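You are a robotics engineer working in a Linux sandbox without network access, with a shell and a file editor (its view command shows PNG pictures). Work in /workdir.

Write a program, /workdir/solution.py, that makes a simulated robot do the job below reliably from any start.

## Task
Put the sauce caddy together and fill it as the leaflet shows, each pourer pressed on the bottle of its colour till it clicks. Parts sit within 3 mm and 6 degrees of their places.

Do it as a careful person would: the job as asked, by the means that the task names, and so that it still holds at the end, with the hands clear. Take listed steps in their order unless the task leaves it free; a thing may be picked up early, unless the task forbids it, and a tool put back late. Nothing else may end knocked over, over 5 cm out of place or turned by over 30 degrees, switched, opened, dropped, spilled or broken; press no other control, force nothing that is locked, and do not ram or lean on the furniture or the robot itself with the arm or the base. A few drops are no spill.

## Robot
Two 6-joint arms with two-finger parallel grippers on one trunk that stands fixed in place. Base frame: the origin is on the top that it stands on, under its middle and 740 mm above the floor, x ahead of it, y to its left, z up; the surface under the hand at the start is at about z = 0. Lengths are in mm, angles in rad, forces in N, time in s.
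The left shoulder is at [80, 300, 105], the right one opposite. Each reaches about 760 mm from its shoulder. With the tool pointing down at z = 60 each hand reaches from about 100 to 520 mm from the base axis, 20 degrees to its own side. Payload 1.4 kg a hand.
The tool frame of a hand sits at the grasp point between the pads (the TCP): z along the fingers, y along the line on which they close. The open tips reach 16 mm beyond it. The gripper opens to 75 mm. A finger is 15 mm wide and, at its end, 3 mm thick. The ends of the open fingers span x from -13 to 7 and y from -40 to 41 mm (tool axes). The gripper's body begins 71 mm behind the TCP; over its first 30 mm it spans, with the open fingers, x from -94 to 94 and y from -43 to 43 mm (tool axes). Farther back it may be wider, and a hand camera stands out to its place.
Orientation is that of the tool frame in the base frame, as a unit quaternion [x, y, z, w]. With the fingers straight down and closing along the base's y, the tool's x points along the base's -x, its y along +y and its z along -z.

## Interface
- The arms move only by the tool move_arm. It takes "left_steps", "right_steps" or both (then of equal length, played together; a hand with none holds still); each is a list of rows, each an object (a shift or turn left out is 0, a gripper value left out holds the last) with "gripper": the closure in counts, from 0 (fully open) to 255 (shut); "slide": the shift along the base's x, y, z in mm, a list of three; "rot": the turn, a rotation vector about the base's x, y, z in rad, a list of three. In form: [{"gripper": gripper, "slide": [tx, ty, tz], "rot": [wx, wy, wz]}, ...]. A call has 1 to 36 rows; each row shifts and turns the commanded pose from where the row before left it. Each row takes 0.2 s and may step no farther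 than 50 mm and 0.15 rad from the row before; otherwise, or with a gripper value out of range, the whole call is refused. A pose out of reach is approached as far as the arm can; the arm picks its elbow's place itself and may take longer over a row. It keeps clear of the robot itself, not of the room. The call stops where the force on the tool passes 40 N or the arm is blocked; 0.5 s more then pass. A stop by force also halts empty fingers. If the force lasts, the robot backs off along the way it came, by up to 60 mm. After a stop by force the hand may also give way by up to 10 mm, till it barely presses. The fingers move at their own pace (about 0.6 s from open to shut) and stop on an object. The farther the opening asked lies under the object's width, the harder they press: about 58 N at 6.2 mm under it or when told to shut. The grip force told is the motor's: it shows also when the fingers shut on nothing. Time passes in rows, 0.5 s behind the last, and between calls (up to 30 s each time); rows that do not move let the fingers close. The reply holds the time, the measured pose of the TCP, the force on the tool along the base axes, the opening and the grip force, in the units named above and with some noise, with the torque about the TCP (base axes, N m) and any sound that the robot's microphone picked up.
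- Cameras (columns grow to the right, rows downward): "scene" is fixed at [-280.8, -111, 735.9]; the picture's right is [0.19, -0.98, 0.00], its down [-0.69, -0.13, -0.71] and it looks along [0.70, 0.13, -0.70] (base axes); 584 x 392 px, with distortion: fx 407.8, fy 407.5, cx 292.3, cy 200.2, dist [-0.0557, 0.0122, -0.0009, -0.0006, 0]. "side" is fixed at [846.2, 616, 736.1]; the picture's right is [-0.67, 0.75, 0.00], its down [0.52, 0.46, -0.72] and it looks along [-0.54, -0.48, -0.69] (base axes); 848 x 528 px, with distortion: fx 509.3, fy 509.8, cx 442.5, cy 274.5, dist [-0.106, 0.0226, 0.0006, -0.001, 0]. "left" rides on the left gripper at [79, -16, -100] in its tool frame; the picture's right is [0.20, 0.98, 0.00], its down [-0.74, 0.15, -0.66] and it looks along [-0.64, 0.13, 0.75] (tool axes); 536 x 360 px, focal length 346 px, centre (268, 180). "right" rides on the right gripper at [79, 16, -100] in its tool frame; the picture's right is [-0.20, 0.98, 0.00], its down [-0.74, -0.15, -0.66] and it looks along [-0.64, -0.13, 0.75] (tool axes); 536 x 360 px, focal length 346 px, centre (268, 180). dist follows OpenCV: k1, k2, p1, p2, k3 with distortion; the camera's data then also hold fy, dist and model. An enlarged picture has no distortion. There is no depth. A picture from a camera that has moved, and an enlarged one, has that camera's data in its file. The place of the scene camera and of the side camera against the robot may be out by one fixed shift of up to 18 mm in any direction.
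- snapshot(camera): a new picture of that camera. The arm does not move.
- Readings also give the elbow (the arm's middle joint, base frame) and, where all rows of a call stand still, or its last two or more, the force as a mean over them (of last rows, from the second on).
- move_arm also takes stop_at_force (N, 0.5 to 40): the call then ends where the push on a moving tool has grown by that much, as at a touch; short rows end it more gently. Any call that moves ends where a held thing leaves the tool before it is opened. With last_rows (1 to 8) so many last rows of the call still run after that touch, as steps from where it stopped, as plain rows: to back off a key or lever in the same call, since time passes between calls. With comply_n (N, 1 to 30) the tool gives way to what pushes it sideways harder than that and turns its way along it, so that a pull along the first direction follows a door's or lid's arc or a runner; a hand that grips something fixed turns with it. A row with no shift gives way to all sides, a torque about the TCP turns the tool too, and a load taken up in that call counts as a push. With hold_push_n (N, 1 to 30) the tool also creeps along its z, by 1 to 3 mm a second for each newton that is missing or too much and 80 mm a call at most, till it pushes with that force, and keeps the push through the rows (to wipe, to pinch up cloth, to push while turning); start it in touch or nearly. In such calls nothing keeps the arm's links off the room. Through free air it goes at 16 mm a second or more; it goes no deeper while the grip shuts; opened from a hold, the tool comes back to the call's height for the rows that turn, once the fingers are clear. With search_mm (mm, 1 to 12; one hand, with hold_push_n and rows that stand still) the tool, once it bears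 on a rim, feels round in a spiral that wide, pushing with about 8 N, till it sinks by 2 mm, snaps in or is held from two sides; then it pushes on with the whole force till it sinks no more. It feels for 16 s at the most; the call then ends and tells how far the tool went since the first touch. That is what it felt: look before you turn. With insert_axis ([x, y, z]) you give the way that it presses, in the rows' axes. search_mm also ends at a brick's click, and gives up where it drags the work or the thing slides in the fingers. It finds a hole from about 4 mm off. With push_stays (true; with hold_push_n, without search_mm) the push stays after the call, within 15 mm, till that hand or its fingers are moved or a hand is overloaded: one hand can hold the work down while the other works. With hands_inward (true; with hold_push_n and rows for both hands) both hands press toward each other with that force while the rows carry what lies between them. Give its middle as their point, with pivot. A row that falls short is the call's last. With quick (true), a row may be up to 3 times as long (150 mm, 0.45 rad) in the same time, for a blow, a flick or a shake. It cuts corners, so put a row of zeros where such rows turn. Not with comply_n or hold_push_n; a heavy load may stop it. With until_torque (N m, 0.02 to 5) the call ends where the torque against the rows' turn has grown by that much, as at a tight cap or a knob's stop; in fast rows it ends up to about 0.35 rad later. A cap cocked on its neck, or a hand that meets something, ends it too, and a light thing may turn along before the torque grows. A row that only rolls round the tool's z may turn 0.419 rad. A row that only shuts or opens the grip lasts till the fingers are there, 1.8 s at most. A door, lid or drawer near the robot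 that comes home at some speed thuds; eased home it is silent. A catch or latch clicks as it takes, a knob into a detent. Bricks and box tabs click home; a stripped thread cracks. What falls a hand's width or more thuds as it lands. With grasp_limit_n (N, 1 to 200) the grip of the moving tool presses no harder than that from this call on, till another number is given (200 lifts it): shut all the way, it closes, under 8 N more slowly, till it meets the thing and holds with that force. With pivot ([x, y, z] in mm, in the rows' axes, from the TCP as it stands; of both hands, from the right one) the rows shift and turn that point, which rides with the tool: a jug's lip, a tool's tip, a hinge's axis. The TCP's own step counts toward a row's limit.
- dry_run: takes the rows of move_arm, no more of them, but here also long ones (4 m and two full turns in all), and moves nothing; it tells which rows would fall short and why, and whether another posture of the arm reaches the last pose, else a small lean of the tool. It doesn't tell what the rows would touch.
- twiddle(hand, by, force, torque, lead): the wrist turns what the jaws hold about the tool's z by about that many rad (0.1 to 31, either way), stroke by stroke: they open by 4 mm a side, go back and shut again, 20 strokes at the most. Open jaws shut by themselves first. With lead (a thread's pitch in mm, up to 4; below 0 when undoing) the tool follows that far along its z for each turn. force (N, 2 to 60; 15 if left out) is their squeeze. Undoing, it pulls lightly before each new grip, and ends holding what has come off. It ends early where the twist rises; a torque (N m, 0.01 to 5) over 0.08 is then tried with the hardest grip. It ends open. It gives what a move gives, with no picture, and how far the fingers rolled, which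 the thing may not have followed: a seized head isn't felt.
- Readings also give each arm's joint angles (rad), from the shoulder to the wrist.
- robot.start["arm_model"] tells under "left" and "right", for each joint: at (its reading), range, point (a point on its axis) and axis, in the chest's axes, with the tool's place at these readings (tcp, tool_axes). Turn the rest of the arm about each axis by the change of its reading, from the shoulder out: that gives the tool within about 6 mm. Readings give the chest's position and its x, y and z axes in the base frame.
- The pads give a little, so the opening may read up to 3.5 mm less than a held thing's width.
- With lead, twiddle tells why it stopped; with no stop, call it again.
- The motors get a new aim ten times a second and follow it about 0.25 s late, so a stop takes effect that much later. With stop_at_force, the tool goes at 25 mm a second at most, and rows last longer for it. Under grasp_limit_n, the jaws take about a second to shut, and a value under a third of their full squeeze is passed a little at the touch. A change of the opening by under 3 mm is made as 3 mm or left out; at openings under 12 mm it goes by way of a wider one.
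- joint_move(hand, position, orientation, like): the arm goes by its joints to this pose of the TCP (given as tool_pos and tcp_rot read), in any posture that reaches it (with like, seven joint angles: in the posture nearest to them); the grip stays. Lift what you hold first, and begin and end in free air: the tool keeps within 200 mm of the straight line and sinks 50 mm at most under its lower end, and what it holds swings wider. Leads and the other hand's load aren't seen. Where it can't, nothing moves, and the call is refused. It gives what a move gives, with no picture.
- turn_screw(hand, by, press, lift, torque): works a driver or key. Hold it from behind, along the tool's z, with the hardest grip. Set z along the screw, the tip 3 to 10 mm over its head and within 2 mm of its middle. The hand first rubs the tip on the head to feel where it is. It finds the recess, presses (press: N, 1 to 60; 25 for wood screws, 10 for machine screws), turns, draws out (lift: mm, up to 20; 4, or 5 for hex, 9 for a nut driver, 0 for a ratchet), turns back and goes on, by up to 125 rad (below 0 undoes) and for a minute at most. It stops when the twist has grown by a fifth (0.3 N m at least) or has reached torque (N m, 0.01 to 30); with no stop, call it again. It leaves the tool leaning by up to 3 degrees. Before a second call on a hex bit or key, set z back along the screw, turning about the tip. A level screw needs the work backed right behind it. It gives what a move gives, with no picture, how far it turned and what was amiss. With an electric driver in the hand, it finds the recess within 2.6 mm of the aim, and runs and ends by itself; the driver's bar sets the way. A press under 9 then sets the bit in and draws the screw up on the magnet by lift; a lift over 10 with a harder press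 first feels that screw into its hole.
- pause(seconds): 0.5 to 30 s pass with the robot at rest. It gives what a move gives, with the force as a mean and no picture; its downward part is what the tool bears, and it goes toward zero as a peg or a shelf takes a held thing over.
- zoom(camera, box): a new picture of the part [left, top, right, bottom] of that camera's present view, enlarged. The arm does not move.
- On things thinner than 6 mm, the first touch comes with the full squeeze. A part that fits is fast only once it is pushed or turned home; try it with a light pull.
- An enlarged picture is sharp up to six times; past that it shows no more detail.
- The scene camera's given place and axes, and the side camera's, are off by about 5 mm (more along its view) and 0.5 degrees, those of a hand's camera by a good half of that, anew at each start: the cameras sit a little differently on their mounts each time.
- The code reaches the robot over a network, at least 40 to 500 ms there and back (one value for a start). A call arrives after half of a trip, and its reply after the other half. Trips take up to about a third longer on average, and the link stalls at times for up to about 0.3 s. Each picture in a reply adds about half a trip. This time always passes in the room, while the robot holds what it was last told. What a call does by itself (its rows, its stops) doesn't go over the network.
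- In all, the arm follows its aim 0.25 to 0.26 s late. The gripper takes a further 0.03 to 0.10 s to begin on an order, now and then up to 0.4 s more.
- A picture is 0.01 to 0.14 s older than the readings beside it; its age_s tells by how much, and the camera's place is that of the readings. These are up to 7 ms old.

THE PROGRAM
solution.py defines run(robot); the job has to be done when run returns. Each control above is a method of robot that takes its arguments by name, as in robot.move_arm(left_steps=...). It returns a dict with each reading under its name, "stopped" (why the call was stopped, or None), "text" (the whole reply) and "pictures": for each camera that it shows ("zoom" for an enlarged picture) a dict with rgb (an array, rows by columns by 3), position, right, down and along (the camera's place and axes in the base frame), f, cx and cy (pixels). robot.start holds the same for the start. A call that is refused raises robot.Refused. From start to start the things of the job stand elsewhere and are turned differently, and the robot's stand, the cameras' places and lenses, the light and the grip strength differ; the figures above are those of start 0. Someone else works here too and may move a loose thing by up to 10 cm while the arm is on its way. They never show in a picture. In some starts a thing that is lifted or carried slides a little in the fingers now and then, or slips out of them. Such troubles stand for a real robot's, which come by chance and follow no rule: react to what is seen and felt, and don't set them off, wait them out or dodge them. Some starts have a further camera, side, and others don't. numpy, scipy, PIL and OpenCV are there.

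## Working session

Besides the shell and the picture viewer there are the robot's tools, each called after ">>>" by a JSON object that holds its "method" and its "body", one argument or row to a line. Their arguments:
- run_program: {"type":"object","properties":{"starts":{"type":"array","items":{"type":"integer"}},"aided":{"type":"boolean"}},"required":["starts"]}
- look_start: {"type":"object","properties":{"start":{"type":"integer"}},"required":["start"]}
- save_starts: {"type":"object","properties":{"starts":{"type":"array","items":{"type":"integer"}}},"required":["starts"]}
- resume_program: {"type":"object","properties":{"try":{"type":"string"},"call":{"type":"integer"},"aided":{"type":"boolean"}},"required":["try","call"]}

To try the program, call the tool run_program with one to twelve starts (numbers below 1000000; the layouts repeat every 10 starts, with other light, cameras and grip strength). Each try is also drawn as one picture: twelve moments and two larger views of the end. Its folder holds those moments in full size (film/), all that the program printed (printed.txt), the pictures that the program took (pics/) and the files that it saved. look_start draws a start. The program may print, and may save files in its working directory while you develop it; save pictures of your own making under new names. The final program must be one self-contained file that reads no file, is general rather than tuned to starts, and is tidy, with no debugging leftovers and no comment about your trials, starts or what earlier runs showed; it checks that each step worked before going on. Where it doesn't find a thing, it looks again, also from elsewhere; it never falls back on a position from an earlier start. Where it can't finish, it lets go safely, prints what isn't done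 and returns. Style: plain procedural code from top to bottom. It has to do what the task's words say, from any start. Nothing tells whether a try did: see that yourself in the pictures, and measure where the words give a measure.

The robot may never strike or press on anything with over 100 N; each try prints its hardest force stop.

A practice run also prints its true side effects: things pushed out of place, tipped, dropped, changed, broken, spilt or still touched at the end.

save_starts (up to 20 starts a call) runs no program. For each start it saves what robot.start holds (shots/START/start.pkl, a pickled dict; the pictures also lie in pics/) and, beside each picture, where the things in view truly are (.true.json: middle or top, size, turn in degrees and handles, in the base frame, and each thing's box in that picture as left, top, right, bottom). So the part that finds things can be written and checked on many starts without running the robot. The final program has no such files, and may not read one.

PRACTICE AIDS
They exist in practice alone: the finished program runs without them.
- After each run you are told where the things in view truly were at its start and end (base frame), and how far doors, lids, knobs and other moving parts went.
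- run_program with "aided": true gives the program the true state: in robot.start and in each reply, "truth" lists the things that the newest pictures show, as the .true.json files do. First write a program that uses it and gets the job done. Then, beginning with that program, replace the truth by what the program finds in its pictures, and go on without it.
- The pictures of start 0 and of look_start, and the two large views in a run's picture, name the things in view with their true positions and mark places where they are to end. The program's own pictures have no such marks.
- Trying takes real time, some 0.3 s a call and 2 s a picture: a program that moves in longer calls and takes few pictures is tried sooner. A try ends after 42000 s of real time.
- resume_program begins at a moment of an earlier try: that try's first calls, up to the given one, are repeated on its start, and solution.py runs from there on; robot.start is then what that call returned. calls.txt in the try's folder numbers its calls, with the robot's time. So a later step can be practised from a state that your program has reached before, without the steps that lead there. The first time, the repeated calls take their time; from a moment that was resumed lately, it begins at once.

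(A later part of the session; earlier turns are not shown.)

```bash
cd /workdir; cat src/dbg.py src/extra_fake.py src/extra_drop.py; cat build.sh lg.sh; cat dev/off.py; cat dev/t41.py
```

```text
# ---- DEBUG HOOKS
import pickle, time, traceback, sys, os
cv2.setNumThreads(1)
np.set_printoptions(precision=1, suppress=True, linewidth=200)
_log = open('dbg.txt', 'w', buffering=1); _pics = []; _truth = {'now': [], 'all': {}}; _gap = {}
_T = {'red bottle': 'soy bottle', 'blue bottle': 'vinegar bottle', 'yellow bottle': 'oil bottle', 'holder': 'divider holder', 'first divider': 'divider', 'second divider': 'divider'}
def say(*a): print('%4.0f' % rig.get('reply', {}).get('time', 0), *a, file=_log)
def _mid(name, P): return apply(P, np.array([[0, 0, {'leaflet': 133, 'holder': 8.5, 'pepper shaker': 39}.get(name, MODELS[name].get('skin', np.zeros((1, 3)))[:, 2].max() / 2 + (0.75 if 'bottle' in name else 0))]]))[0]
def true_pose(name):
    c = [t for t in _truth['now'] if t['name'] == _T.get(name, name)]
    if not c or is_lost(name): return None
    P = pose_of(name); mid = _mid(name, P)
    t = min(c, key=lambda t: length(np.array(t['centre']) - mid))
    if 'divider' in name and len(c) == 1 and length(mid - t['centre']) > 35: return None
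    return t, mid - t['centre'], (np.degrees(heading(P)) - t['yaw'] + 180) % 360 - 180
def relative(tag, name, carrier, place):
    ideal = _mid(name, pose_of(carrier) @ place); hand = rests_on[name] if rests_on[name] in SIDE else None
    b = _mid(name, pose_of(name)) - ideal; r, c = true_pose(name), true_pose(carrier or 'caddy')
    say(tag, name, 'bel', b, 'lean %.1f' % np.degrees(lean(pose_of(name))), *(['true', b - r[1] + c[1], 'tilt', r[0]['tilt'], c[0]['tilt']] if r and c else []),
        *(['F', arms[hand]['force']] if hand else []), *(['bot', c[1] - true_pose('caddy')[1]] if 'pourer' in name and carrier and c and true_pose('caddy') else []))
def report(names=None):
    for n in names or rests_on:
        r = true_pose(n)
        if r: say('   truth', n, 'err', r[1], '' if 'profile' in MODELS[n] else 'yaw %.1f' % r[2], 'tilt', r[0]['tilt'])
def score():
    o = []; c = true_pose('caddy')
    if not c: return
    C = shift(*c[0]['centre'][:2], 0) @ rot(Z, heading(pose_of('caddy')) - np.radians(c[2]))
    for n in PLACES:
        r = true_pose(n)
        if r: o.append('%s %.1f' % (n[:3], length(_mid(n, C @ inv(pose_of('caddy')) @ final_pose(n)) - r[0]['centre'])) + ('/%d' % r[0]['tilt'] if r[0]['tilt'] else ''))
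    say('SCORE', ' '.join(o))
_take = take_picture
def take_picture(camera, point=None, radius=None):
    p = _take(camera, point, radius)
    if p:
        p['id'] = len(_pics); _pics.append(0)
        pickle.dump(dict(p, rgb=cv2.imencode('.jpg', p['rgb'][:, :, ::-1], [1, 97, cv2.IMWRITE_JPEG_SAMPLING_FACTOR, 0x111111])[1], state=(belief, covariance.astype('f4'), rests_on), clicked=rig['clicked'], call=_calls[0], truth=_truth['now']), open('p%03d.pkl' % p['id'], 'wb'))
    return p
_calls = [0]; _trace = open('trace.pkl', 'wb')
def restore(robot, run, i):
    d = '/workdir/runs/' + run
    class R: start = pickle.load(open(d + '/start.pkl', 'rb'))
    begin(R); rig.update(robot=robot, unknown=[]); p = pickle.load(open(d + '/p%03d.pkl' % i, 'rb'))
    b, c, ro = p['state']; belief.update(b); covariance[:] = c; rests_on.update(ro); rig['clicked'] = p['clicked']
    for h in SIDE: arms[h].update(p['arms'][h])
    pickle.dump(R.start, open('start.pkl', 'wb')); _truth['now'] = p['truth']; _gap['on'] = True
_fit = fit_outline; _last = {}
def fit_outline(name, picture, points, directions, spread):
    r = _fit(name, picture, points, directions, spread); e = seen_from(picture, name)
    miss = to_step(inv(e) @ r[0]); W = r[1] @ np.linalg.inv(np.eye(6) + spread @ r[1]); step = spread @ W @ miss
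    _last.update(s=r[2], d=miss @ W @ miss, n=len(points), step=step * [1, 1, 1, 57.3, 57.3, 57.3], sig=np.sqrt(np.diag(spread))[:3], px=project(picture, apply(e @ from_step(step), points)), px0=project(picture, apply(e, points)))
    return r
_obs = observe; _marks = open('marks.pkl', 'wb')
def observe(name, picture):
    r = _obs(name, picture)
    if r is not None:
        say('  obs', picture['id'], picture['camera'], name, 'OK' if r > FITS else 'NO', 'sup %.2f d2 %.0f n %d' % (_last['s'], _last['d'], _last['n']), 'step', _last['step'], 'sig', _last['sig'])
        pickle.dump((picture['id'], name, r > FITS, _last['px'].astype('f4'), _last['px0'].astype('f2')), _marks); _marks.flush()
    return r
_note = note
def note(reply):
    _note(reply)
    if _gap.get('on'):
        for n in rests_on:
            r = n != 'leaflet' and true_pose(n)
            if r:
                if n in _gap and length(r[1] - _gap[n]) > 5 and not any(f.name == 'drag' for f in traceback.extract_stack()): say('JUMP', n, _gap[n] - r[1], 'on', rests_on[n], 'at', r[0]['centre'], 'tilt', r[0]['tilt'])
                _gap[n] = r[1]
    if reply.get('stopped'): say('STOPPED', reply['stopped'].replace('the force on the tool changed by as much as was asked; the commanded pose now lies on the row\'s line, as far along as the tool got','touch'))
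    for k in reply:
        if not any(w in k for w in ('left_', 'right_', 'time', 'text', 'pictures', 'stopped', 'truth', 'joints allow', 'chest', 'arm_model')): say('KEY', k, reply[k])
def _wrap(n):
    f = globals()[n]
    def g(*a, **k):
        t = time.process_time(); say('>', n, *[x for x in a if isinstance(x, str)]); r = f(*a, **k)
        say('<', n, r if isinstance(r, (bool, float, str, np.floating)) or r is None else '', 'cpu %.1f' % (time.process_time() - t))
        if n in ('search', 'drag') : report([x for x in a if isinstance(x, str) and x in rests_on][:2])
        if n == 'survey': pickle.dump((belief, covariance, rests_on, arms), open('survey.pkl', 'wb')); say('CALLS', _calls[0]); _gap['on'] = True
        return r
    globals()[n] = g
for _n in 'find_leaflet search calibrate survey travel view_of pick_up set_down lead_in drag put_aside put_down press_on still_there lose choose_caddy_pose choose_holder_pose recover inspect'.split():
    if _n in globals(): _wrap(_n)
_S = int(os.getcwd().split('start')[-1]) if 'start' in os.getcwd() else -1
class _Robot:
    def __init__(s, r):
        s.r = r; s.start = dict(r.start); s.Refused = r.Refused
        if _S in globals().get('NO_SIDE', ()): s.start['pictures'] = {k: v for k, v in r.start['pictures'].items() if k != 'side'}
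    def __getattr__(s, n):
        def f(**k):
            reply = getattr(s.r, n)(**k); _calls[0] += 1
            if 'truth' in reply: _truth['now'] = reply['truth']
            if n == 'move_arm':
                pickle.dump((_calls[0], [f.name for f in traceback.extract_stack()[-6:-1]], k, {a: b for a, b in reply.items() if a not in ('pictures', 'text')}), _trace); _trace.flush()
            return reply
        return f
_run = run
def run(robot):
    _truth['now'] = robot.start.get('truth', []); robot = _Robot(robot)
    pickle.dump({k: v for k, v in robot.start.items()}, open('start.pkl', 'wb'))
    try: _run(robot)
    except Exception: say(traceback.format_exc()); print(traceback.format_exc()[-90:])
    if _truth['now']: robot.snapshot(camera='scene'); score()
    report(); say('cpu %.0f' % time.process_time())
    for h in SIDE: say(h, *['%s %s' % (e, np.degrees(belief[h, e]).round(2).tolist()) for e in JOINT_ERRORS], 'eye', to_step(belief[h, 'eye']) * [1, 1, 1, 57, 57, 57])
    for k in ('stand', 'scene', 'side'): say(k, to_step(belief[k]) * [1, 1, 1, 57, 57, 57])
    pickle.dump((belief, covariance, rests_on, rig['eyes']), open('end.pkl', 'wb'))


NO_SIDE = range(70, 100)
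FAKES = {81: {('lead_in', 'first divider'): ('caddy', 60, -50, 0.25), ('pick_up', 'blue pourer'): ('blue pourer', -50, 70, 0)},
         82: {('pick_up', 'second divider'): ('holder', -30, 70, -0.2), ('pick_up', 'pepper shaker'): ('pepper shaker', 70, 50, 0)},
         85: {('lead_in', 'blue bottle'): ('caddy', -70, 40, -0.3), ('pick_up', 'chilli pot'): ('chilli pot', 70, -50, 0)},
         88: {('lead_in', 'yellow pourer'): ('caddy', 20, -25, 0.05)}}
def _fake(fn):
    f = globals()[fn]
    def g(name, *a, **k):
        r = FAKES.get(_S, {}).pop((fn, name), None)
        if r: say('FAKE', r); belief[r[0]] = shift(r[1], r[2], 0) @ belief[r[0]] @ rot(Z, r[3])
        return f(name, *a, **k)
    globals()[fn] = g
_fake('lead_in'); _fake('pick_up')


NO_SIDE = (70, 73, 75, 77)
DROPS = {72: {'first divider': 'up', 'red pourer': 'tip', 'blue pourer': 'lined', 'chilli pot': 'tip', 'yellow bottle': 'lined'},
         78: {'handle board': 'lined', 'red bottle': 'tip', 'yellow pourer': 'cell', 'toothpick pot': 'tip', 'blue pourer': 'off'}}
def _drop(name, mode):
    hand = rests_on[name]; DROPS[_S].pop(name); say('DROP', name, mode)
    if mode == 'tip':
        T = shift(0, 0, 25) @ pose_of(hand); slide_to(hand, T)
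        T = max([T @ rot(Y, a) for a in (-1, 1)], key=lambda T: solve(hand, T)[1]); slide_to(hand, T)
    if mode == 'cell':
        slide_to(hand, shift(*(pose_of('caddy')[:3, 1] * -58)) @ shift(0, 0, 60) @ pose_of(hand))
    if mode == 'off':
        slide_to(hand, shift(*(pose_of('caddy')[:3, 1] * 3)) @ pose_of(hand))
    set_opening(hand, 75); set_opening(hand, 75); set_opening(hand, 0 if mode != 'lined' and mode != 'up' else 60); lose(name); raise Setback('dropped ' + name)
_pick_up0, _line_up0 = pick_up, line_up
def pick_up(name, *a):
    _pick_up0(name, *a); mode = DROPS.get(_S, {}).get(name)
    if mode in ('up', 'tip', 'cell') and (mode != 'cell'): _drop(name, mode)
def line_up(name, *a, **k):
    _line_up0(name, *a, **k); mode = DROPS.get(_S, {}).get(name)
    if mode == 'cell':
        hand = rests_on[name]; DROPS[_S][name] = 'x'
        P = pose_of('caddy') @ shift(59, -29.5, 48) @ rot(Z, 0)
        c, w = grade_at(hand, name, None, P, 8, (), inv(belief[name])[None])
        travel(hand, solve(hand, w[c[:, 0].argmin(), 0, 0])[0]); _drop(name, 'x')
    if mode in ('lined', 'off'): _drop(name, mode)
#!/bin/bash
# build.sh [dbg] [extra file]
cd /workdir/src
if [ "$1" = dbg ]; then cat [a-z]_*.py $2 dbg.py > ../solution.py; else cat [a-z]_*.py > ../solution.py; fi
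cat [a-z]_*.py > ../dev/lib.py
python3 -m py_compile ../solution.py
#!/bin/bash
# lg.sh run [pattern] : log after the survey, without observations
sed -n '/< survey/,$p' /workdir/runs/$1/dbg.txt | grep -vE "  obs |[<>] (travel|view_of|line_up)|< (pick_up|set_down)|^ *File|\^\^|offset" | grep -E "${2:-.}" | sed 's/  */ /g' | cut -c1-${W:-150}
# offline replay helpers
import pickle,glob,re,cv2,numpy as np,lib
from lib import *
np.set_printoptions(precision=2,suppress=True,linewidth=200)
TN={'red bottle': 'soy bottle', 'blue bottle': 'vinegar bottle', 'yellow bottle': 'oil bottle', 'holder': 'divider holder', 'first divider': 'divider', 'second divider': 'divider'}
class R: pass
def pic(d,i):
    p=pickle.load(open(d+'/p%03d.pkl'%i,'rb')); p['rgb']=np.ascontiguousarray(cv2.imdecode(p['rgb'],1)[:,:,::-1]); return p
def load(run,i):
    d=glob.glob('/workdir/runs/'+run)[0]; r=R(); r.start=pickle.load(open(d+'/start.pkl','rb')); begin(r)
    p=pic(d,i); b,c,ro=p['state']; belief.update(b); covariance[:]=c; rests_on.update(ro)
    for h in SIDE: arms[h].update(p['arms'][h])
    return d
def truth(s,name):
    for f in glob.glob('/workdir/shots/%d/pics/*.true.json'%(s%10))+glob.glob('/workdir/shots/%d/pics/*.true.json'%(s%10+10)):
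        import json; j=json.load(open(f)); j=j if isinstance(j,list) else j.get('things',j)
        for t in j:
            if t['name']==TN.get(name,name): return np.array(t['centre'],float)
def survey_pics(run):
    d=glob.glob('/workdir/runs/'+run)[0]; t=open(d+'/dbg.txt').read()
    n=int(re.search(r'try (\d+) ',t[t.index('> search red bottle'):]).group(1)); f=int(re.search(r'obs (\d+) ',t[t.index('> calibrate'):]).group(1))
    load(run,n); forget('red bottle'); return [pic(d,i) for i in range(f-2*len(rig['fixed']),n)]
def truth_all(s):
    import json; out=[]
    for f in glob.glob('/workdir/shots/%d/pics/*.true.json'%(s%10))+glob.glob('/workdir/shots/%d/pics/*.true.json'%(s%10+10)):
        j=json.load(open(f)); out+=j if isinstance(j,list) else j.get('things',j)
    return {t['name']:t for t in out}
def world(s):
    r=R(); r.start=pickle.load(open('/workdir/shots/%d/start.pkl'%s,'rb')); begin(r); rig['unknown']=[]; T=truth_all(s)
    for h in SIDE:
        for e in JOINT_ERRORS: belief[h,e]=np.zeros(6)
        arms[h].update(posture_of(h,PARKED[h],0))
    for n in ['leaflet','caddy','holder']+SMALL:
        t=T[TN.get(n,n)]; P=shift(*t['centre'][:2],0)@rot(Z,np.radians(t['yaw'])); put(n,None,P,on_table(1))
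    for b,p in IN_HOLDER.items(): put(b,'holder',p,on_table(1))
def ps(P): return '(%.0f,%.0f,%.0f)'%(P[0,3],P[1,3],np.degrees(heading(P)))
def trace(run):
    f=open(glob.glob('/workdir/runs/'+run)[0]+'/trace.pkl','rb'); out=[]
    try:
        while True: out.append(pickle.load(f))
    except Exception: return out
from off import *
import os,sys
E={};TT={}
for d in sorted(glob.glob('/workdir/runs/'+(sys.argv[1] if len(sys.argv)>1 else '0[12][0-9]')+'_start*')):
    if not os.path.exists(d+'/end.pkl') or 'filled' not in open(d+'/printed.txt').read(): continue
    run=d.split('/')[-1]; last=int(sorted(glob.glob(d+'/p[0-9]*.pkl'))[-1][-7:-4]); load(run,last); tr=pic(d,last)['truth']
    b,c,ro,_=pickle.load(open(d+'/end.pkl','rb')); belief.update(b); rests_on.update(ro); covariance[:]=c
    T={t['name']:t for t in tr}
    if 'caddy' not in T: continue
    # heading: belief is steadier than the rounded truth
    hb=np.degrees(heading(pose_of('caddy'))); C=shift(*T['caddy']['centre'][:2],0)@rot(Z,np.radians(T['caddy']['yaw'])); o=[]
    for n in BOTTLES+POTS:
        if TN.get(n,n) not in T: continue
        t=apply(inv(C),np.array([T[TN.get(n,n)]['centre']],float))[0,:2]; e=belief[n][:2,3]-t; E.setdefault(n,[]).append(e); TT.setdefault(n,[]).append(t-PLACES[n][1][:2,3]); o.append('%4.1f,%4.1f'%tuple(e))
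    print(run,len(rig['fixed']),' | '.join(o),'sig',np.sqrt(np.diag(covariance)[SPAN['chilli pot']][:2]))
for n in E: e=np.array(E[n]); t=np.array(TT[n]); print(n,'belief-true mean',e.mean(0),'sd',e.std(0),' true off mean',t.mean(0),'sd',t.std(0),'max %.1f'%length(t).max())
```

```bash
cd /workdir/dev; python3 t41.py '02[45]' 2>&1 | tail -40
```

```text
024_start56 2  0.4, 0.0 |  0.5, 0.5 |  1.1,-0.6 |  0.3,-0.1 |  0.5,-1.0 |  1.0,-0.8 sig [0.24 0.28]
024_start61 2 -0.8,-0.4 | -0.6,-0.4 | -0.6,-0.1 |  0.1,-0.5 |  0.2,-0.4 |  0.4,-0.2 sig [0.25 0.23]
024_start63 2 -0.4,-1.2 | -0.6,-0.2 |  0.2,-0.3 | -0.0,-1.1 | -0.3,-0.6 | -0.1,-0.4 sig [0.24 0.28]
024_start73 1 -0.0, 0.1 | -0.1, 0.0 |  0.2, 1.1 |  0.6,-1.1 |  0.0,-0.8 |  0.3, 0.4 sig [0.29 0.28]
025_start70 1 -0.0,-0.2 | -0.1,-0.1 | -0.3, 0.1 | -0.2,-0.9 | -0.3,-1.2 |  0.1,-1.4 sig [0.26 0.29]
025_start81 1 -0.5,-0.5 | -0.6,-0.1 |  0.2,-0.5 | -0.3,-1.2 |  0.5,-0.9 |  0.6,-0.7 sig [0.28 0.3 ]
025_start84 1  0.5,-0.5 |  0.7,-0.5 |  1.0,-0.6 |  0.5,-1.1 | -0.3,-0.1 |  0.8,-0.7 sig [0.27 0.38]
025_start85 1 -0.2,-0.4 |  0.1,-0.0 |  0.4, 0.2 |  0.1,-0.7 |  0.3, 0.1 |  0.6, 0.1 sig [0.4 0.4]
025_start87 1 -0.6, 0.2 | -0.6, 0.3 | -0.2, 0.2 | -0.9,-0.3 | -0.5,-1.2 | -0.1,-0.7 sig [0.29 0.38]
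025_start88 1 -0.0,-0.2 | -0.3,-0.6 |  0.1,-1.7 | -0.6, 0.1 | -0.5,-1.2 |  0.2,-1.9 sig [0.26 0.29]
red bottle belief-true mean [-0.16 -0.31] sd [0.41 0.39]  true off mean [0.27 0.06] sd [0.6  0.56] max 1.5
blue bottle belief-true mean [-0.15 -0.12] sd [0.44 0.32]  true off mean [0.32 0.49] sd [0.68 0.99] max 2.2
yellow bottle belief-true mean [ 0.22 -0.22] sd [0.51 0.69]  true off mean [0.32 0.27] sd [0.97 0.99] max 2.0
chilli pot belief-true mean [-0.04 -0.67] sd [0.46 0.45]  true off mean [-0.09  0.7 ] sd [0.98 0.82] max 3.0
pepper shaker belief-true mean [-0.04 -0.72] sd [0.37 0.45]  true off mean [0.11 0.46] sd [0.81 0.74] max 1.8
toothpick pot belief-true mean [ 0.41 -0.64] sd [0.35 0.65]  true off mean [-0.17  0.46] sd [0.8  0.74] max 1.9
```

```bash
cd /workdir; for r in 025_start84 025_start70 025_start81 025_start85 025_start87 025_start88 024_start56 024_start61 024_start63; do echo $r; ./lg.sh $r '(seated|placed) (chilli|pepper|tooth)|INSPECT|SCORE'; done
```

```text
025_start84
 465 seated chilli pot bel [-0.9 1.8 0.7] lean 0.1 true [-0.7 0.6 0.1] tilt 0 0 F [1.4 0.8 0.9]
 468 placed chilli pot bel [-0.4 1.3 0. ] lean 0.0 true [-1.5 0.6 0.1] tilt 0 0
1325 seated chilli pot bel [-0.4 -0.2 0.7] lean 0.2 true [-0.9 -0.1 1.9] tilt 0 0 F [-1.2 -0.5 -0.5]
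1329 placed chilli pot bel [-0.9 -0.7 0. ] lean 0.1 true [-2.9 -1.1 -0.1] tilt 0 0
1378 seated pepper shaker bel [ 0. -0.5 0.5] lean 0.1 true [-0.7 0.4 0.9] tilt 1 0 F [ 1.4 1.6 -0.7]
1381 placed pepper shaker bel [-0.6 0.4 0. ] lean 0.2 true [-1.7 0.4 -0.1] tilt 0 0
1439 seated toothpick pot bel [ 0.5 0.4 -0.1] lean 0.2 true [-0.5 -0.2 0. ] tilt 0 0 F [ 3.4 -1.8 -0.2]
1442 placed toothpick pot bel [0.3 0. 0. ] lean 0.1 true [ 0.5 -0.2 0. ] tilt 0 0
1471 INSPECT [] [0.2 0.7 0.4 0.5 1. 1.1 0. 0. 0. 1.9 1.8 1.4]
1479 SCORE fir 0.6 sec 0.9 han 0.0 red 0.3 blu 1.4 yel 0.2 red 0.6 blu 1.5 yel 0.5 chi 3.0 pep 1.8 too 0.3
025_start70
 809 seated chilli pot bel [0.1 0.2 0.8] lean 0.4 true [1.5 0.2 0. ] tilt 0 0 F [ 0.2 -0.8 -0.3]
 812 placed chilli pot bel [ 0.4 -0.4 0. ] lean 0.0 true [ 1.5 0.2 -0. ] tilt 0 0
 844 seated pepper shaker bel [-0.1 0.1 1. ] lean 0.1 true [-0.2 0.9 0. ] tilt 0 0 F [ 1.8 -0.8 0.4]
 851 placed pepper shaker bel [-0. -0.3 0. ] lean 0.0 true [-0.1 -0.1 0. ] tilt 0 0
 878 seated toothpick pot bel [0.3 0.4 0.9] lean 0.1 true [-0.9 -0.3 -0. ] tilt 1 0 F [ 4.5 -1.7 -0.3]
 882 placed toothpick pot bel [ 0.1 -0.6 -0. ] lean 0.1 true [-0.9 0.7 -0. ] tilt 0 0
 905 INSPECT [] [0.3 0.2 0.5 0.6 0.3 0.7 0. 0. 0. 0.7 0.4 1. ]
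 912 SCORE fir 0.4 sec 0.7 han 1.4 red 0.8 blu 0.4 yel 0.9 red 1.0 blu 0.6 yel 1.0 chi 0.5 pep 0.9 too 0.9
025_start81
1044 seated chilli pot bel [ 0.2 -0.5 0.1] lean 0.0 true [-0.8 0.1 0.9] tilt 0 0 F [-0.7 0.4 -1.1]
1047 placed chilli pot bel [-0.4 -0.8 0. ] lean 0.1 true [-0.8 0.1 -0.1] tilt 0 0
1083 seated pepper shaker bel [-0.1 0.5 2.2] lean 0.1 true [-1.5 -0.4 0.3] tilt 1 0 F [ 1.3 -1.1 1.6]
1086 placed pepper shaker bel [0.6 0.8 0. ] lean 0.0 true [-1.7 0.4 0.3] tilt 0 0
1146 seated pepper shaker bel [ 0.5 -0.1 0.7] lean 0.2 true [-0.4 1.3 2. ] tilt 1 0 F [-2.1 -0.9 -2. ]
1150 placed pepper shaker bel [ 0.5 -0.2 0. ] lean 0.1 true [-0.4 0.3 -0. ] tilt 0 0
1187 seated toothpick pot bel [-0. 0.1 0.4] lean 0.5 true [-2. 1.5 0. ] tilt 1 0 F [ 0.4 -0.2 -0.9]
1190 placed toothpick pot bel [-0.7 -0. -0. ] lean 0.1 true [-2. 0.5 0. ] tilt 0 0
1215 INSPECT [] [0.2 0.3 0.4 0.9 1.1 0.8 0. 0. 0. 1. 0.4 1. ]
1222 SCORE fir 0.9 sec 0.6 han 1.0 red 0.2 blu 0.6 yel 0.8 red 0.6 blu 0.7 yel 0.9 chi 1.1 pep 0.5 too 1.9
025_start85
1197 seated chilli pot bel [-0.3 -0.1 -0.3] lean 0.1 true [-0.5 -1.2 0.1] tilt 0 0 F [ 2.7 -2.3 2. ]
1200 placed chilli pot bel [-0.4 -0. 0. ] lean 0.1 true [-0.5 -1.2 0. ] tilt 0 0
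1245 seated pepper shaker bel [-0.2 -0.7 1. ] lean 0.4 true [-1.2 -0.6 2. ] tilt 1 0 F [-0.7 0.2 -0.3]
1248 placed pepper shaker bel [-0.2 -0.4 0. ] lean 0.0 true [-0.2 0.4 0. ] tilt 0 0
1316 seated toothpick pot bel [-1.7 0.2 1.1] lean 0.3 true [-2. 1. 2.] tilt 1 0 F [-1.7 1.5 -1.8]
1319 placed toothpick pot bel [-1.8 1.1 -0. ] lean 0.0 true [-2. 1. 0.] tilt 0 0
1350 seated toothpick pot bel [-0.9 0.9 0.4] lean 0.2 true [-0.9 -0. 1. ] tilt 1 0 F [-0.3 0.3 -2.7]
1354 placed toothpick pot bel [-0.8 1.3 -0. ] lean 0.1 true [-0.9 1. -0.1] tilt 0 0
1388 seated toothpick pot bel [-0.4 0.2 0.9] lean 0.4 true [ 0. -0. 0.9] tilt 1 0 F [-1.9 0.2 -0.6]
1392 placed toothpick pot bel [-0.3 0.5 -0. ] lean 0.1 true [ 0.1 -0. -0.1] tilt 0 0
1420 INSPECT [] [0.4 1. 0.3 1.2 1.1 1.5 0. 0. 0. 0.9 0.8 0.6]
1428 SCORE fir 0.7 sec 0.4 han 1.0 red 1.5 blu 1.0 yel 1.9 red 1.6 blu 1.1 yel 1.9 chi 1.3 pep 0.4 too 0.1
025_start87
 943 seated chilli pot bel [ 0.1 -0.4 0.5] lean 0.1 true [-0.9 -1. 0.1] tilt 0 0 F [-3.2 1.7 -1.7]
 946 placed chilli pot bel [-0.6 0. -0. ] lean 0.1 true [-0.9 -1. 0.1] tilt 0 0
 980 seated pepper shaker bel [ 0.2 -0.3 0.4] lean 0.2 true [-0.2 0.7 0. ] tilt 1 0 F [ 1.9 -1.1 1.6]
 983 placed pepper shaker bel [0.5 1.3 0. ] lean 0.1 true [-0.2 0.7 0. ] tilt 0 0
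1018 seated toothpick pot bel [0.2 0.3 0.5] lean 0.2 true [-0.5 2.3 2. ] tilt 1 0 F [0.2 0.1 0.1]
1021 placed toothpick pot bel [-0.5 1.3 -0. ] lean 0.0 true [-0.5 2.4 -0. ] tilt 0 0
1047 INSPECT ['toothpick pot'] [0.3 0.4 0.8 0.7 1.5 1.5 0. 0. 0. 0.5 1.4 2.2]
1077 seated toothpick pot bel [-0.2 -0.4 0.4] lean 0.3 true [-0.5 1.3 1. ] tilt 1 0 F [-2.6 -3.7 -1.7]
1080 placed toothpick pot bel [-0.3 0.6 -0. ] lean 0.0 true [-0.5 1.3 -0. ] tilt 0 0
1104 INSPECT [] [0.3 0.4 0.7 0.4 1.1 1.7 0. 0. 0. 0.2 1.8 1.5]
1110 SCORE fir 0.5 sec 0.7 han 1.0 red 1.1 blu 0.8 yel 1.8 red 1.2 blu 1.0 yel 1.9 chi 1.2 pep 0.9 too 1.2
025_start88
 811 seated chilli pot bel [0.3 0.4 0.6] lean 0.2 true [ 0.5 -0.2 -0. ] tilt 0 0 F [-1.5 -1.2 5.6]
 814 placed chilli pot bel [ 0. -0.3 0. ] lean 0.1 true [ 0.5 -0.2 0. ] tilt 0 0
 849 seated pepper shaker bel [-0.2 -0.2 0.2] lean 0.3 true [-0.6 -0.5 -0.1] tilt 1 0 F [ 1.3 -1.6 2.1]
 852 placed pepper shaker bel [-0.3 -1.9 0. ] lean 0.1 true [ 0.5 -0.5 -0.1] tilt 0 0
 868 seated pepper shaker bel [0.5 0. 1.1] lean 0.2 true [0.5 0.5 0.9] tilt 0 0 F [ 0.3 0.5 -0.5]
 872 placed pepper shaker bel [ 0.5 0. -0. ] lean 0.1 true [ 0.5 0.5 -0.1] tilt 0 0
 904 seated toothpick pot bel [0.2 0.5 0.3] lean 0.2 true [0.5 1.5 0.9] tilt 1 0 F [ 1.6 -0.3 -0.7]
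 907 placed toothpick pot bel [ 0.3 -0. -0. ] lean 0.2 true [ 0.4 1.5 -0. ] tilt 0 0
 933 INSPECT [] [0.5 0.5 0.6 1. 1.3 0.1 0. 0. 0. 0.5 0.5 0.4]
 939 SCORE fir 0.6 sec 0.8 han 1.4 red 0.8 blu 2.0 yel 1.8 red 1.0 blu 2.1 yel 1.9 chi 1.0 pep 0.8 too 1.9
024_start56
 928 seated chilli pot bel [ 0.1 -0. 0.8] lean 0.2 true [0.6 0.3 0.9] tilt 0 0 F [ 0.8 -0.4 -0.1]
 931 placed chilli pot bel [ 0.8 0.5 -0. ] lean 0.1 true [ 0.6 0.3 -0.1] tilt 0 0
 967 seated pepper shaker bel [ 0.4 -0.3 -0.4] lean 0.1 true [-0.6 -0.9 0.9] tilt 1 0 F [-0.1 0.6 -0.4]
 970 placed pepper shaker bel [ 0.7 -1.2 0. ] lean 0.2 true [-0.5 -0.9 -0.1] tilt 0 0
1010 seated toothpick pot bel [ 0.4 -0. 0.7] lean 0.1 true [0.2 1.7 0. ] tilt 0 0 F [ 0.2 -0.2 -0.5]
1012 placed toothpick pot bel [0.2 0.3 0. ] lean 0.0 true [0.2 1.6 0. ] tilt 0 0
1054 seated toothpick pot bel [ 0. 0. -0.4] lean 0.3 true [-0.7 -0.2 -0.1] tilt 1 0 F [-0.8 0.2 0.1]
1057 placed toothpick pot bel [ 0.4 -0. 0. ] lean 0.2 true [-0.7 -0.2 -0.1] tilt 0 0
1078 INSPECT [] [0.5 0.5 0.4 0.6 1.5 1.2 0. 0. 0. 1. 1.3 0.5]
1084 SCORE fir 1.1 sec 1.2 han 1.0 red 1.0 blu 2.2 yel 1.8 red 1.1 blu 2.3 yel 1.9 chi 0.7 pep 1.1 too 0.8
024_start61
 918 seated chilli pot bel [ 0.8 -0.1 0.1] lean 0.1 true [ 0.6 1.1 -0.2] tilt 0 0 F [-1.1 0.1 -1. ]
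 921 placed chilli pot bel [ 0.5 0.2 -0. ] lean 0.2 true [ 0.6 1.1 -0.2] tilt 0 0
 978 seated pepper shaker bel [ 0.1 -0.6 -0.6] lean 0.3 true [-0.4 2.4 -0.1] tilt 0 0 F [-0.4 0.1 0.1]
 981 placed pepper shaker bel [-1.3 0.8 -0. ] lean 0.2 true [-1.4 2.4 -0.1] tilt 0 0
1021 seated toothpick pot bel [-0.5 0.2 -0.2] lean 0.3 true [-0.4 1.7 0. ] tilt 1 0 F [-1.4 -1.9 -1.3]
1024 placed toothpick pot bel [-0.3 -0.1 -0. ] lean 0.2 true [-0.4 0.7 0. ] tilt 0 0
1046 INSPECT ['pepper shaker'] [0.4 0.1 0.3 1.1 0.5 0.4 0. 0. 0. 0.5 2.6 0.2]
1076 seated pepper shaker bel [ 0.4 -0.8 0.3] lean 0.1 true [ 0.6 -0.6 -0.1] tilt 0 0 F [2.4 0.7 2.7]
1078 placed pepper shaker bel [ 0.5 -0.7 0. ] lean 0.2 true [ 0.6 -0.6 -0.1] tilt 0 0
1104 INSPECT [] [0.6 0.3 0.3 1. 0.2 0.5 0. 0. 0. 0.6 1.1 0.3]
1111 SCORE fir 0.7 sec 0.7 han 0.0 red 0.7 blu 0.7 yel 0.7 red 0.9 blu 0.9 yel 0.9 chi 0.7 pep 0.7 too 0.7
024_start63
 922 seated chilli pot bel [0.6 0.1 1.2] lean 0.0 true [ 0.1 -1.4 1.1] tilt 1 0 F [-2.6 2.1 -1.8]
 925 placed chilli pot bel [ 0. -0.4 -0. ] lean 0.2 true [ 0.1 -1.5 0.1] tilt 0 0
 963 seated pepper shaker bel [ 0.4 -0.1 0.3] lean 0.2 true [ 0.6 -3.3 0.1] tilt 0 0 F [0.2 1.8 2. ]
 966 placed pepper shaker bel [ 0.4 -2.3 0.1] lean 0.2 true [ 0.6 -3.3 0.1] tilt 0 0
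 982 seated pepper shaker bel [ 0.3 -0.2 2.6] lean 0.1 true [-0.4 -0.3 1.1] tilt 2 0 F [-0.1 -0.1 0.5]
 984 placed pepper shaker bel [-1.1 1.5 0. ] lean 0.1 true [-0.4 0.7 0.1] tilt 0 0
1003 seated pepper shaker bel [-0.3 -0.3 0.2] lean 0.3 true [-0.4 -1.3 0. ] tilt 1 0 F [-0.6 -0.6 1.7]
1006 placed pepper shaker bel [-1.2 -0.7 0.1] lean 0.1 true [-1.4 -1.3 0. ] tilt 0 0
1033 seated toothpick pot bel [-0.2 -0.8 0.1] lean 0.3 true [-1. -2.1 -0. ] tilt 1 0 F [0.1 0.2 1.7]
1036 placed toothpick pot bel [-1.8 -1.3 0. ] lean 0.1 true [-2. -1.1 -0. ] tilt 0 0
1052 seated toothpick pot bel [ 0.3 -0.1 -0. ] lean 0.2 true [ 0. -1.1 -0. ] tilt 1 0 F [-0.4 0.4 0. ]
1055 placed toothpick pot bel [-1. -0.5 -0. ] lean 0.1 true [-1. -1.1 -0. ] tilt 0 0
1080 INSPECT [] [0.3 0.8 0.5 0.2 1.4 1.6 0. 0. 0. 0.4 1.4 1.2]
1088 SCORE fir 1.0 sec 0.4 han 0.0 red 1.0 blu 1.9 yel 1.3 red 1.2 blu 2.0 yel 1.4 chi 1.5 pep 1.8 too 1.4
```

```bash
cd /workdir; for d in runs/01[3-9]_* runs/02[0-9]_*; do n=$(grep -c -E "left the tool|slipped" $d/dbg.txt 2>/dev/null); j=$(grep -c JUMP $d/dbg.txt 2>/dev/null); echo -n "$(basename $d):$n/$j "; done; echo; grep -h -B4 -A3 -E "left the tool" runs/0{20,24,25}_*/dbg.txt | grep -v "  obs" | cut -c1-170; grep -h JUMP runs/02[045]_*/dbg.txt | grep -E "on (left|right)" | cut -c1-150 | head -40
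```

```text
013_start29:0/0 013_start32:0/0 013_start38:0/0 014_start38:0/0 014_start40:0/0 014_start43:0/0 014_start44:0/0 014_start51:0/0 015_start38:0/0 015_start40:0/0 015_start42:0/0 015_start43:0/0 015_start44:0/0 015_start46:0/0 015_start51:0/0 016_start40:0/0 016_start42:0/0 016_start51:0/0 017_start38:0/5 017_start42:0/0 017_start45:0/0 017_start47:0/39 017_start49:0/16 017_start51:0/53 017_start56:0/12 018_start45:/ 019_start56:0/2 020_start45:0/3 020_start49:0/2 020_start56:2/1 020_start60:2/7 020_start61:0/10 020_start62:0/0 020_start63:0/1 020_start64:0/1 020_start67:0/3 020_start68:0/0 021_start62:0/0 023_start56:0/0 023_start61:0/0 023_start63:0/0 023_start70:0/0 023_start72:0/0 023_start73:0/0 023_start75:0/0 023_start77:0/0 023_start78:0/0 023_start79:0/0 024_start56:0/4 024_start61:0/5 024_start63:0/4 024_start70:0/3 024_start72:0/9 024_start73:0/2 024_start78:0/6 025_start70:0/2 025_start81:0/7 025_start82:2/10 025_start84:0/1 025_start85:0/15 025_start87:0/5 025_start88:0/20 
 263  feel second divider bel [-0.5  0.2 36.8] lean 0.0 true [ 0.1  0.5 36. ] tilt 0 0 F [ 2.  -0.8  0.3]
 264  feel second divider bel [-0.  -0.2 36.8] lean 0.1 true [ 1.1  0.5 37. ] tilt 0 0 F [-2.4  0.9 -1.1]
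 266  feel second divider bel [-0.   0.2 35.4] lean 0.1 true [ 0.1  0.5 35. ] tilt 0 0 F [ 1.2 -0.4  0.8]
 267 JUMP second divider [  0.2   0.1 -33.6] on left at [427.0, 146.0, 26.0] tilt 0
 267 STOPPED stopped in row 3 (left hand): the held thing left the tool; the commanded pose is now the measured one
 267  feel second divider bel [-0.2  0.1 34. ] lean 0.1 true [ 0.1  0.5 -0. ] tilt 0 0 F [-0.1 -0.4  0.8]
 267 lowered second divider bel [-0.2  0.1 34. ] lean 0.1 true [ 0.1  0.5 -0. ] tilt 0 0 F [-0.1 -0.4  0.8]
 267 SETBACK the second divider slipped out
--
 797 < pick_up None cpu 0.3
 797 > lead_in chilli pot caddy
 797 > travel left
 799 JUMP chilli pot [-17.1  -5.3 -29.6] on left at [21.0, 149.0, 39.0] tilt 0
 799 STOPPED stopped in row 5 (left hand): the held thing left the tool; the commanded pose is now the measured one
 799 < travel False cpu 0.4
 799 SETBACK no way for the chilli pot
 799 > recover
--
 449 > lead_in yellow bottle caddy
 449 > travel left
 454 JUMP toothpick pot [-3.  8.  0.] on None at [252.0, 336.0, 35.0] tilt 0
 454 JUMP yellow bottle [ -37.8   64.2 -146. ] on left at [241.0, 272.0, 22.0] tilt 90
 454 STOPPED stopped in row 18 (left hand): the held thing left the tool; the commanded pose is now the measured one
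 454 > lose yellow bottle
 454 < lose None cpu 0.0
 455 SETBACK the yellow bottle slipped out
 694 JUMP red bottle [ 3.3 -0.2 -4.4] on left at [486.0, 2.0, 59.0] tilt 3
 339 JUMP handle board [ 4.7 -3.2  1. ] on right at [313.0, 70.0, 135.0] tilt 0
 651 JUMP blue bottle [-0.3  1.2 -5.1] on left at [340.0, 76.0, 59.0] tilt 0
 267 JUMP second divider [  0.2   0.1 -33.6] on left at [427.0, 146.0, 26.0] tilt 0
 799 JUMP chilli pot [-17.1  -5.3 -29.6] on left at [21.0, 149.0, 39.0] tilt 0
 800 JUMP chilli pot [ -0.    0.6 -50. ] on left at [21.0, 149.0, 39.0] tilt 0
 810 JUMP chilli pot [-310.7   18.5   19.8] on left at [21.0, 149.0, 39.0] tilt 0
 813 JUMP chilli pot [ 2.9 -7.4  7.2] on left at [21.0, 149.0, 39.0] tilt 0
 819 JUMP chilli pot [ 0.4 -0.1 41.3] on left at [21.0, 149.0, 39.0] tilt 0
 271 JUMP first divider [-0.5  5.3 -0.5] on left at [371.0, -53.0, 80.0] tilt 2
 966 JUMP blue bottle [-1.9  3.4 -3.5] on right at [396.0, -48.0, 59.0] tilt 1
 465 JUMP yellow bottle [  1.   -2.8 -16.8] on left at [334.0, 249.0, 143.0] tilt 10
 470 JUMP yellow bottle [-0.  -1.9 16. ] on left at [410.0, 242.0, 101.0] tilt 1
1002 JUMP toothpick pot [  6.1  -3.3 -17.4] on right at [152.0, -50.0, 36.0] tilt 3
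1004 JUMP toothpick pot [-5.4  2.1 17.4] on right at [138.0, -49.0, 40.0] tilt 1
 736 JUMP blue pourer [-1.9  0.4 -5.2] on left at [351.0, -75.0, 114.0] tilt 1
 846 JUMP yellow pourer [-1.5  1.3 -5.7] on left at [410.0, -78.0, 113.0] tilt 2
 251 JUMP first divider [0.  5.5 0.1] on left at [412.0, -126.0, 82.0] tilt 0
 321 JUMP second divider [ 0.1  5.1 -5.1] on left at [356.0, -141.0, 76.0] tilt 4
 323 JUMP second divider [-0.5 -4.2  4.1] on left at [355.0, -145.0, 70.0] tilt 1
 566 JUMP red bottle [-5.1 -2.5  0.9] on left at [284.0, 196.0, 113.0] tilt 0
 603 JUMP blue bottle [-5.1  1.6  1. ] on left at [343.0, 226.0, 122.0] tilt 2
 644 JUMP yellow bottle [-5.1  3.5  0.7] on left at [412.0, 234.0, 129.0] tilt 1
 203 JUMP first divider [ -2.4   0.2 -21.3] on left at [505.0, 487.0, 25.0] tilt 0
 243 JUMP first divider [-2.   4.5 -1.2] on left at [348.0, 95.0, 80.0] tilt 1
 368 JUMP handle board [ -5.3  -1.8 -13.5] on left at [560.0, 375.0, 88.0] tilt 0
 377 JUMP handle board [ 3.5  8.9 -0.7] on left at [330.0, 127.0, 121.0] tilt 0
 381 JUMP handle board [ 4.3 -4.4 14.5] on left at [335.0, 121.0, 127.0] tilt 0
 587 JUMP yellow bottle [ -0.5  -0.2 -46.7] on left at [279.0, 155.0, 58.0] tilt 0
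 628 JUMP red pourer [ 18.7  16.6 -51.5] on left at [179.0, 9.0, 12.0] tilt 128
 319 JUMP first divider [ 2.9  4.  -1.2] on left at [377.0, -74.0, 80.0] tilt 0
 627 JUMP blue bottle [-3.2  5.8 -0.6] on right at [366.0, -114.0, 102.0] tilt 1
 620 JUMP handle board [ -0.3  -1.9 -46.4] on left at [296.0, 334.0, 81.0] tilt 0
 664 JUMP red bottle [ -7.3  35.9 -68. ] on left at [179.0, -199.0, 22.0] tilt 90
1019 JUMP blue pourer [  0.9   1.2 -11. ] on left at [306.0, 366.0, 118.0] tilt 17
 518 JUMP yellow bottle [-5.6  2.2  0.9] on left at [429.0, 260.0, 147.0] tilt 2
 818 JUMP blue pourer [-50.3  70.4  -0.9] on left at [544.0, 77.0, 22.0] tilt 0
1075 JUMP pepper shaker [-0.6 -1.4 -4.8] on left at [213.0, 51.0, 49.0] tilt 1
 454 JUMP yellow bottle [ -37.8   64.2 -146. ] on left at [241.0, 272.0, 22.0] tilt 90
 428 JUMP handle board [-0.3  1.3 -4.9] on left at [344.0, 78.0, 129.0] tilt 4
```

```bash
cd /workdir; cat dev/show.py dev/crop.py; cat ed.py; cat dev/mock.py | head -90; df -h /workdir | tail -1; du -sh runs
```

```text
# show.py run ids... : pictures with the fitted outlines
import sys,pickle,cv2,numpy as np,glob
d=glob.glob('/workdir/runs/'+sys.argv[1])[0]; M=[]
f=open(d+'/marks.pkl','rb')
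try:
    while True: M.append(pickle.load(f))
except Exception: pass
ims=[]; a=sys.argv[2:]; W=int(a.pop(0)[1:]) if a[0][0]=='w' else 536; bare=a[0]=='bare' and a.pop(0)
for i in map(int,a):
    p=pickle.load(open(d+'/p%03d.pkl'%i,'rb')); im=cv2.imdecode(p['rgb'],1); im=np.clip(255*(im/255.)**.75,0,255).astype('u1'); k=W/im.shape[1]
    im=cv2.resize(im,None,fx=k,fy=k,interpolation=cv2.INTER_AREA if k<1 else cv2.INTER_CUBIC)
    for n,m in ({m[1]:m for m in M if m[0]==i} if not bare else {}).items():
        for u,v in ((m[3]+.5)*k).astype(int):
            if 0<=u<im.shape[1] and 0<=v<im.shape[0]: im[v,u]=(0,255,0) if m[2] else (255,0,255)
    cv2.putText(im,'%d %s'%(i,p['camera']),(3,14),0,.5,(0,255,255)); c=np.zeros((int(W*.675),W,3),'u1'); c[:im.shape[0]]=im[:len(c),:W]; ims.append(c)
n=max(1,min(len(ims),1620//W))
while len(ims)%n: ims.append(ims[0]*0)
cv2.imwrite('/workdir/m.png',np.vstack([np.hstack(ims[i:i+n]) for i in range(0,len(ims),n)]))
# crop.py run name ids... : enlarged crops round the fitted outline of one thing (bare | marked)
import sys,pickle,cv2,numpy as np,glob
d=glob.glob('/workdir/runs/'+sys.argv[1])[0]; name=sys.argv[2]; M=[]
f=open(d+'/marks.pkl','rb')
try:
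    while True: M.append(pickle.load(f))
except Exception: pass
ims=[]; S=400 if len(sys.argv)<=11 else 270
for i in map(int,sys.argv[3:]):
    p=pickle.load(open(d+'/p%03d.pkl'%i,'rb')); im=cv2.imdecode(p['rgb'],1); im=np.clip(255*(im/255.)**.75,0,255).astype('u1')
    ms={m[1]:m for m in M if m[0]==i}; px=ms[name][3] if name in ms else np.array([[0,0],im.shape[1::-1]]); c=(px.min(0)+px.max(0))/2; r=max(25,(1.1 if name in ms else 1)*abs(px-c).max()*(1.5 if 'pourer' in name else 1.1)); k=S/2/r
    im=cv2.warpAffine(im,np.array([[k,0,S/2-k*c[0]],[0,k,S/2-k*c[1]]]),(S,S),flags=cv2.INTER_CUBIC)
    for n,m in ms.items():
        for u,v in (m[3]-c)*k+S/2: cv2.circle(im,(int(round(u)),int(round(v))),1,((0,255,0) if n==name else (255,255,0)) if m[2] else (255,0,255),-1)
    cv2.putText(im,'%d %s'%(i,p['camera']),(3,14),0,.5,(0,255,255)); ims.append(im)
n=min(len(ims),1620//S)
while len(ims)%n: ims.append(ims[0]*0)
cv2.imwrite('/workdir/m.png',np.vstack([np.hstack(ims[i:i+n]) for i in range(0,len(ims),n)]))
import os
os.chdir('/workdir/src')
def sub(f,a,b):
    s=open(f).read(); assert s.count(a)==1,(f,a[:60],s.count(a)); open(f,'w').write(s.replace(a,b))
def func(f,name,new):
    import re
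    s=open(f).read(); m=re.search(r'^def '+name+r'\(.*?(?=^\S)',s+'#',re.S|re.M); assert m,name
    open(f,'w').write(s[:m.start()]+(new.rstrip('\n')+'\n\n\n' if new else '')+s[m.end():])
# kinematic rehearsal of the whole job on made-up layouts: mock.py half first last [v]
import sys,time,traceback
from off import *
def layout(seed):
    g=np.random.default_rng(seed); U=g.uniform; world(0)
    for n in SMALL: put(n,None,NOWHERE,on_table(1))
    gap=lambda P,names: np.min([distance(P,so) for so in solids_of(names)])
    skin=lambda n: apply(pose_of(n),MODELS[n]['skin'])
    while True:
        L=inv(shift(U(310,555),U(-510,-335),0)@rot(Z,np.radians(U(133,185))))
        H=L@shift(U(-390,-125),U(-450,-275),0)@rot(Z,np.radians(U(-24,16))); C=L@shift(U(-130,110),U(-540,-210),0)@rot(Z,U(-3.14,3.14))
        for n,P in (('leaflet',L),('holder',H),('caddy',C)): put(n,None,P,on_table(1))
        hs=length(abs(H[:2,3])-(80,300))
        if 440<hs<700 and 560<length(H[:2,3])<745 and 345<length(C[:2,3])<535 and gap(skin('caddy'),['leaflet'])>45 and gap(skin('caddy'),['holder'])>75 and gap(skin('holder'),['leaflet'])>68 and abs(H[1,3])<440 and C[1,3]<340: break
    pts=[]
    for n in SMALL:
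        while True:
            p=np.array([[U(-65,575),U(-260,330),15]]); sh=length(abs(p[0,:2])-(80,300))
            if 112<sh<550 and length(p[0,:2])>86 and all(length(p[0]-q)>58 for q in pts) and gap(p,['caddy'])>50 and gap(p,['holder'])>75 and gap(p,['leaflet'])>38 and min(distance(p,so)[0] for so in STAND)>45: break
        pts.append(p[0]); put(n,None,shift(*p[0,:2],0),on_table(1))
class Mock:
    class Refused(Exception): pass
    def __init__(s): s.T={h:tool_at(h,PARKED[h]) for h in SIDE}; s.w={h:75. for h in SIDE}; s.t=0; s.target=None
    def reply(s):
        r=dict(stopped=None,time=s.t)
        for h in SIDE: r.update({h+'_joint angles':np.insert(angles_for(h,s.T[h])[0],2,0),h+'_tool_pos':s.T[h][:3,3],h+'_force':[0,0,0],h+'_width':s.w[h],h+'_grasp_force':0})
        return r
    def move_arm(s,**k):
        for h in SIDE:
            for row in k.get(h+'_steps',[]):
                st=np.r_[row.get('slide',[0,0,0]),row.get('rot',[0,0,0])]; s.t+=.2
                if length(st[:3])>50 or length(st[3:])>.15: log.append('REFUSED %s'%st); raise s.Refused('row')
                s.T[h]=stepped(s.T[h],st); q,reach=angles_for(h,s.T[h])
                if min(freedom(h,q),reach)<-.5: log.append('LIMIT %s %.1f %s'%(h,min(freedom(h,q),reach),[f.name for f in traceback.extract_stack()[-6:-2]]))
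                if 'gripper' in row: s.w[h]=75*(1-row['gripper']/255) if row['gripper']<255 else MODELS[s.target]['grip']-1
        return s.reply()
log=[]; V='v' in sys.argv
def say(*a):
    t=' '.join(map(str,a))
    if V: print(t,flush=True)
    if a[0] in ('SETBACK','plan drag'): log.append(t[:60])
    if a[0]=='plan': cnt.append(a[1]); worst.append((float(a[3].split()[1]),a[1]))
lib.say=say; lib.relative=lambda *a: None
lib.look=lambda *a,**k: True; lib.check=lambda *a: True; lib.tiles=lambda: []; lib.close_ups=lambda n: []; lib.take_picture=lambda c,*a: planned_picture(c,rig['shots'][c])
lib.survey=lambda: None; lib.draw_back=lambda h: None; lib.press_on=lambda *a: True; lib.begin=lambda r: None; lib.unsettle=lambda *a: None
_th=lib.take_hold
def take_hold(name,*a): rig['robot'].target=name; return _th(name,*a)
lib.take_hold=take_hold
if __name__=='__main__':
  half,a,b=map(int,sys.argv[1:4])
  for seed in range(a+half,b,2):
    world(seed) if seed<10 else layout(seed)
    R_=Mock(); rig['robot']=R_; log.clear(); cnt=[]; worst=[(0,'')]; lib.chance=np.random.default_rng(seed)
    for h in SIDE: arms[h]['aim']=R_.T[h]
    note(R_.reply()); t0=time.process_time(); C0,H0=pose_of('caddy'),pose_of('holder'); out=[]; lib.print=lambda *a: out.append(' '.join(map(str,a)))
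    try: lib.run(R_)
    except Exception: out.append(traceback.format_exc()[-400:])
    print(seed,'OK' if out[0].startswith('The caddy') and not far_from(pose_of('holder'),H0) else 'FAIL '+' '.join(out)[:120],'cad',ps(C0),ps(pose_of('caddy')),'hold',ps(H0),'moves',len(cnt),'worst %.1f %s'%max(worst),'cpu %.0f'%(time.process_time()-t0),[l for l in dict.fromkeys(log) if 'drag' not in l][:4],flush=True)
/dev/vda        252G   10G   72G  13% /
8.4G	runs
```

```bash
cd /workdir; grep -n -E "guess|lose|search|recover|view_of" runs/025_start82/dbg.txt | sed -n '/lose yellow/,$p' | head -40 | cut -c1-130; python3 dev/show.py 025_start82 w400 bare 94 95 96 97 98 99 100 101 102 103 104 105
```

```text
616: 454 > lose yellow bottle
617: 454 < lose None cpu 0.0
619: 455 > recover
668: 461 > search yellow bottle
674: 461 guess yellow bottle caddy lean 0 [272.5 155.9   6.3] 0.0
680: 461 guess yellow bottle caddy lean 0 [272.5 155.9   6.3] 0.0
684: 461 guess yellow bottle None lean 0 [279.9 313.7   0. ] 0.0
690: 461 guess yellow bottle None lean 0 [358.2  13.7   0. ] 0.0
694: 461 guess yellow bottle None lean 0 [271.  285.4   0. ] 0.0
700: 461 guess yellow bottle None lean 0 [396.8 129.6   0. ] 0.0
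706: 461 guess yellow bottle None lean 90 [316.2  25.2  22. ] 0.596721713681531
710: 461 guess yellow bottle None lean 90 [188.  271.9  22. ] 0.0
714: 461 guess yellow bottle None lean 90 [206.2 302.9  22. ] 0.0
718: 461 guess yellow bottle None lean 90 [205.2 302.   22. ] 0.0
719: 461 < search False cpu 8.6
720: 461 > view_of left
724: 477 < view_of  cpu 0.1
725: 477 > view_of right
730: 485 < view_of  cpu 0.2
731: 485 > search yellow bottle
738: 485 guess yellow bottle caddy lean 0 [272.5 155.9   6.3] 0.0
745: 485 guess yellow bottle caddy lean 0 [272.5 155.9   6.3] 0.0
751: 485 guess yellow bottle None lean 0 [248.2 275.    0. ] 0.0
757: 485 guess yellow bottle None lean 0 [283.6 315.4   0. ] 0.0
761: 485 guess yellow bottle None lean 0 [357.8  12.1   0. ] 0.0
767: 485 guess yellow bottle None lean 0 [214.3 298.2   0. ] 0.0
773: 485 guess yellow bottle None lean 90 [218.7 283.3  22. ] 0.5607501319093136
779: 485 guess yellow bottle None lean 90 [220.5 284.4  22. ] 0.5648692788512735
785: 485 guess yellow bottle None lean 90 [206.7 201.5  22. ] 0.0
791: 485 guess yellow bottle None lean 90 [213.6 193.6  22. ] 0.0
792: 485 < search False cpu 13.4
793: 485 > view_of left
798: 507 < view_of  cpu 0.1
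799: 507 > view_of right
804: 515 < view_of  cpu 0.2
805: 515 > search yellow bottle
813: 515 guess yellow bottle caddy lean 0 [272.5 155.9   6.3] 0.0
821: 515 guess yellow bottle caddy lean 0 [272.5 155.9   6.3] 0.0
829: 515 guess yellow bottle None lean 0 [254.6 248.6   0. ] 0.0
836: 515 guess yellow bottle None lean 0 [242.8 279.4   0. ] 0.0
```

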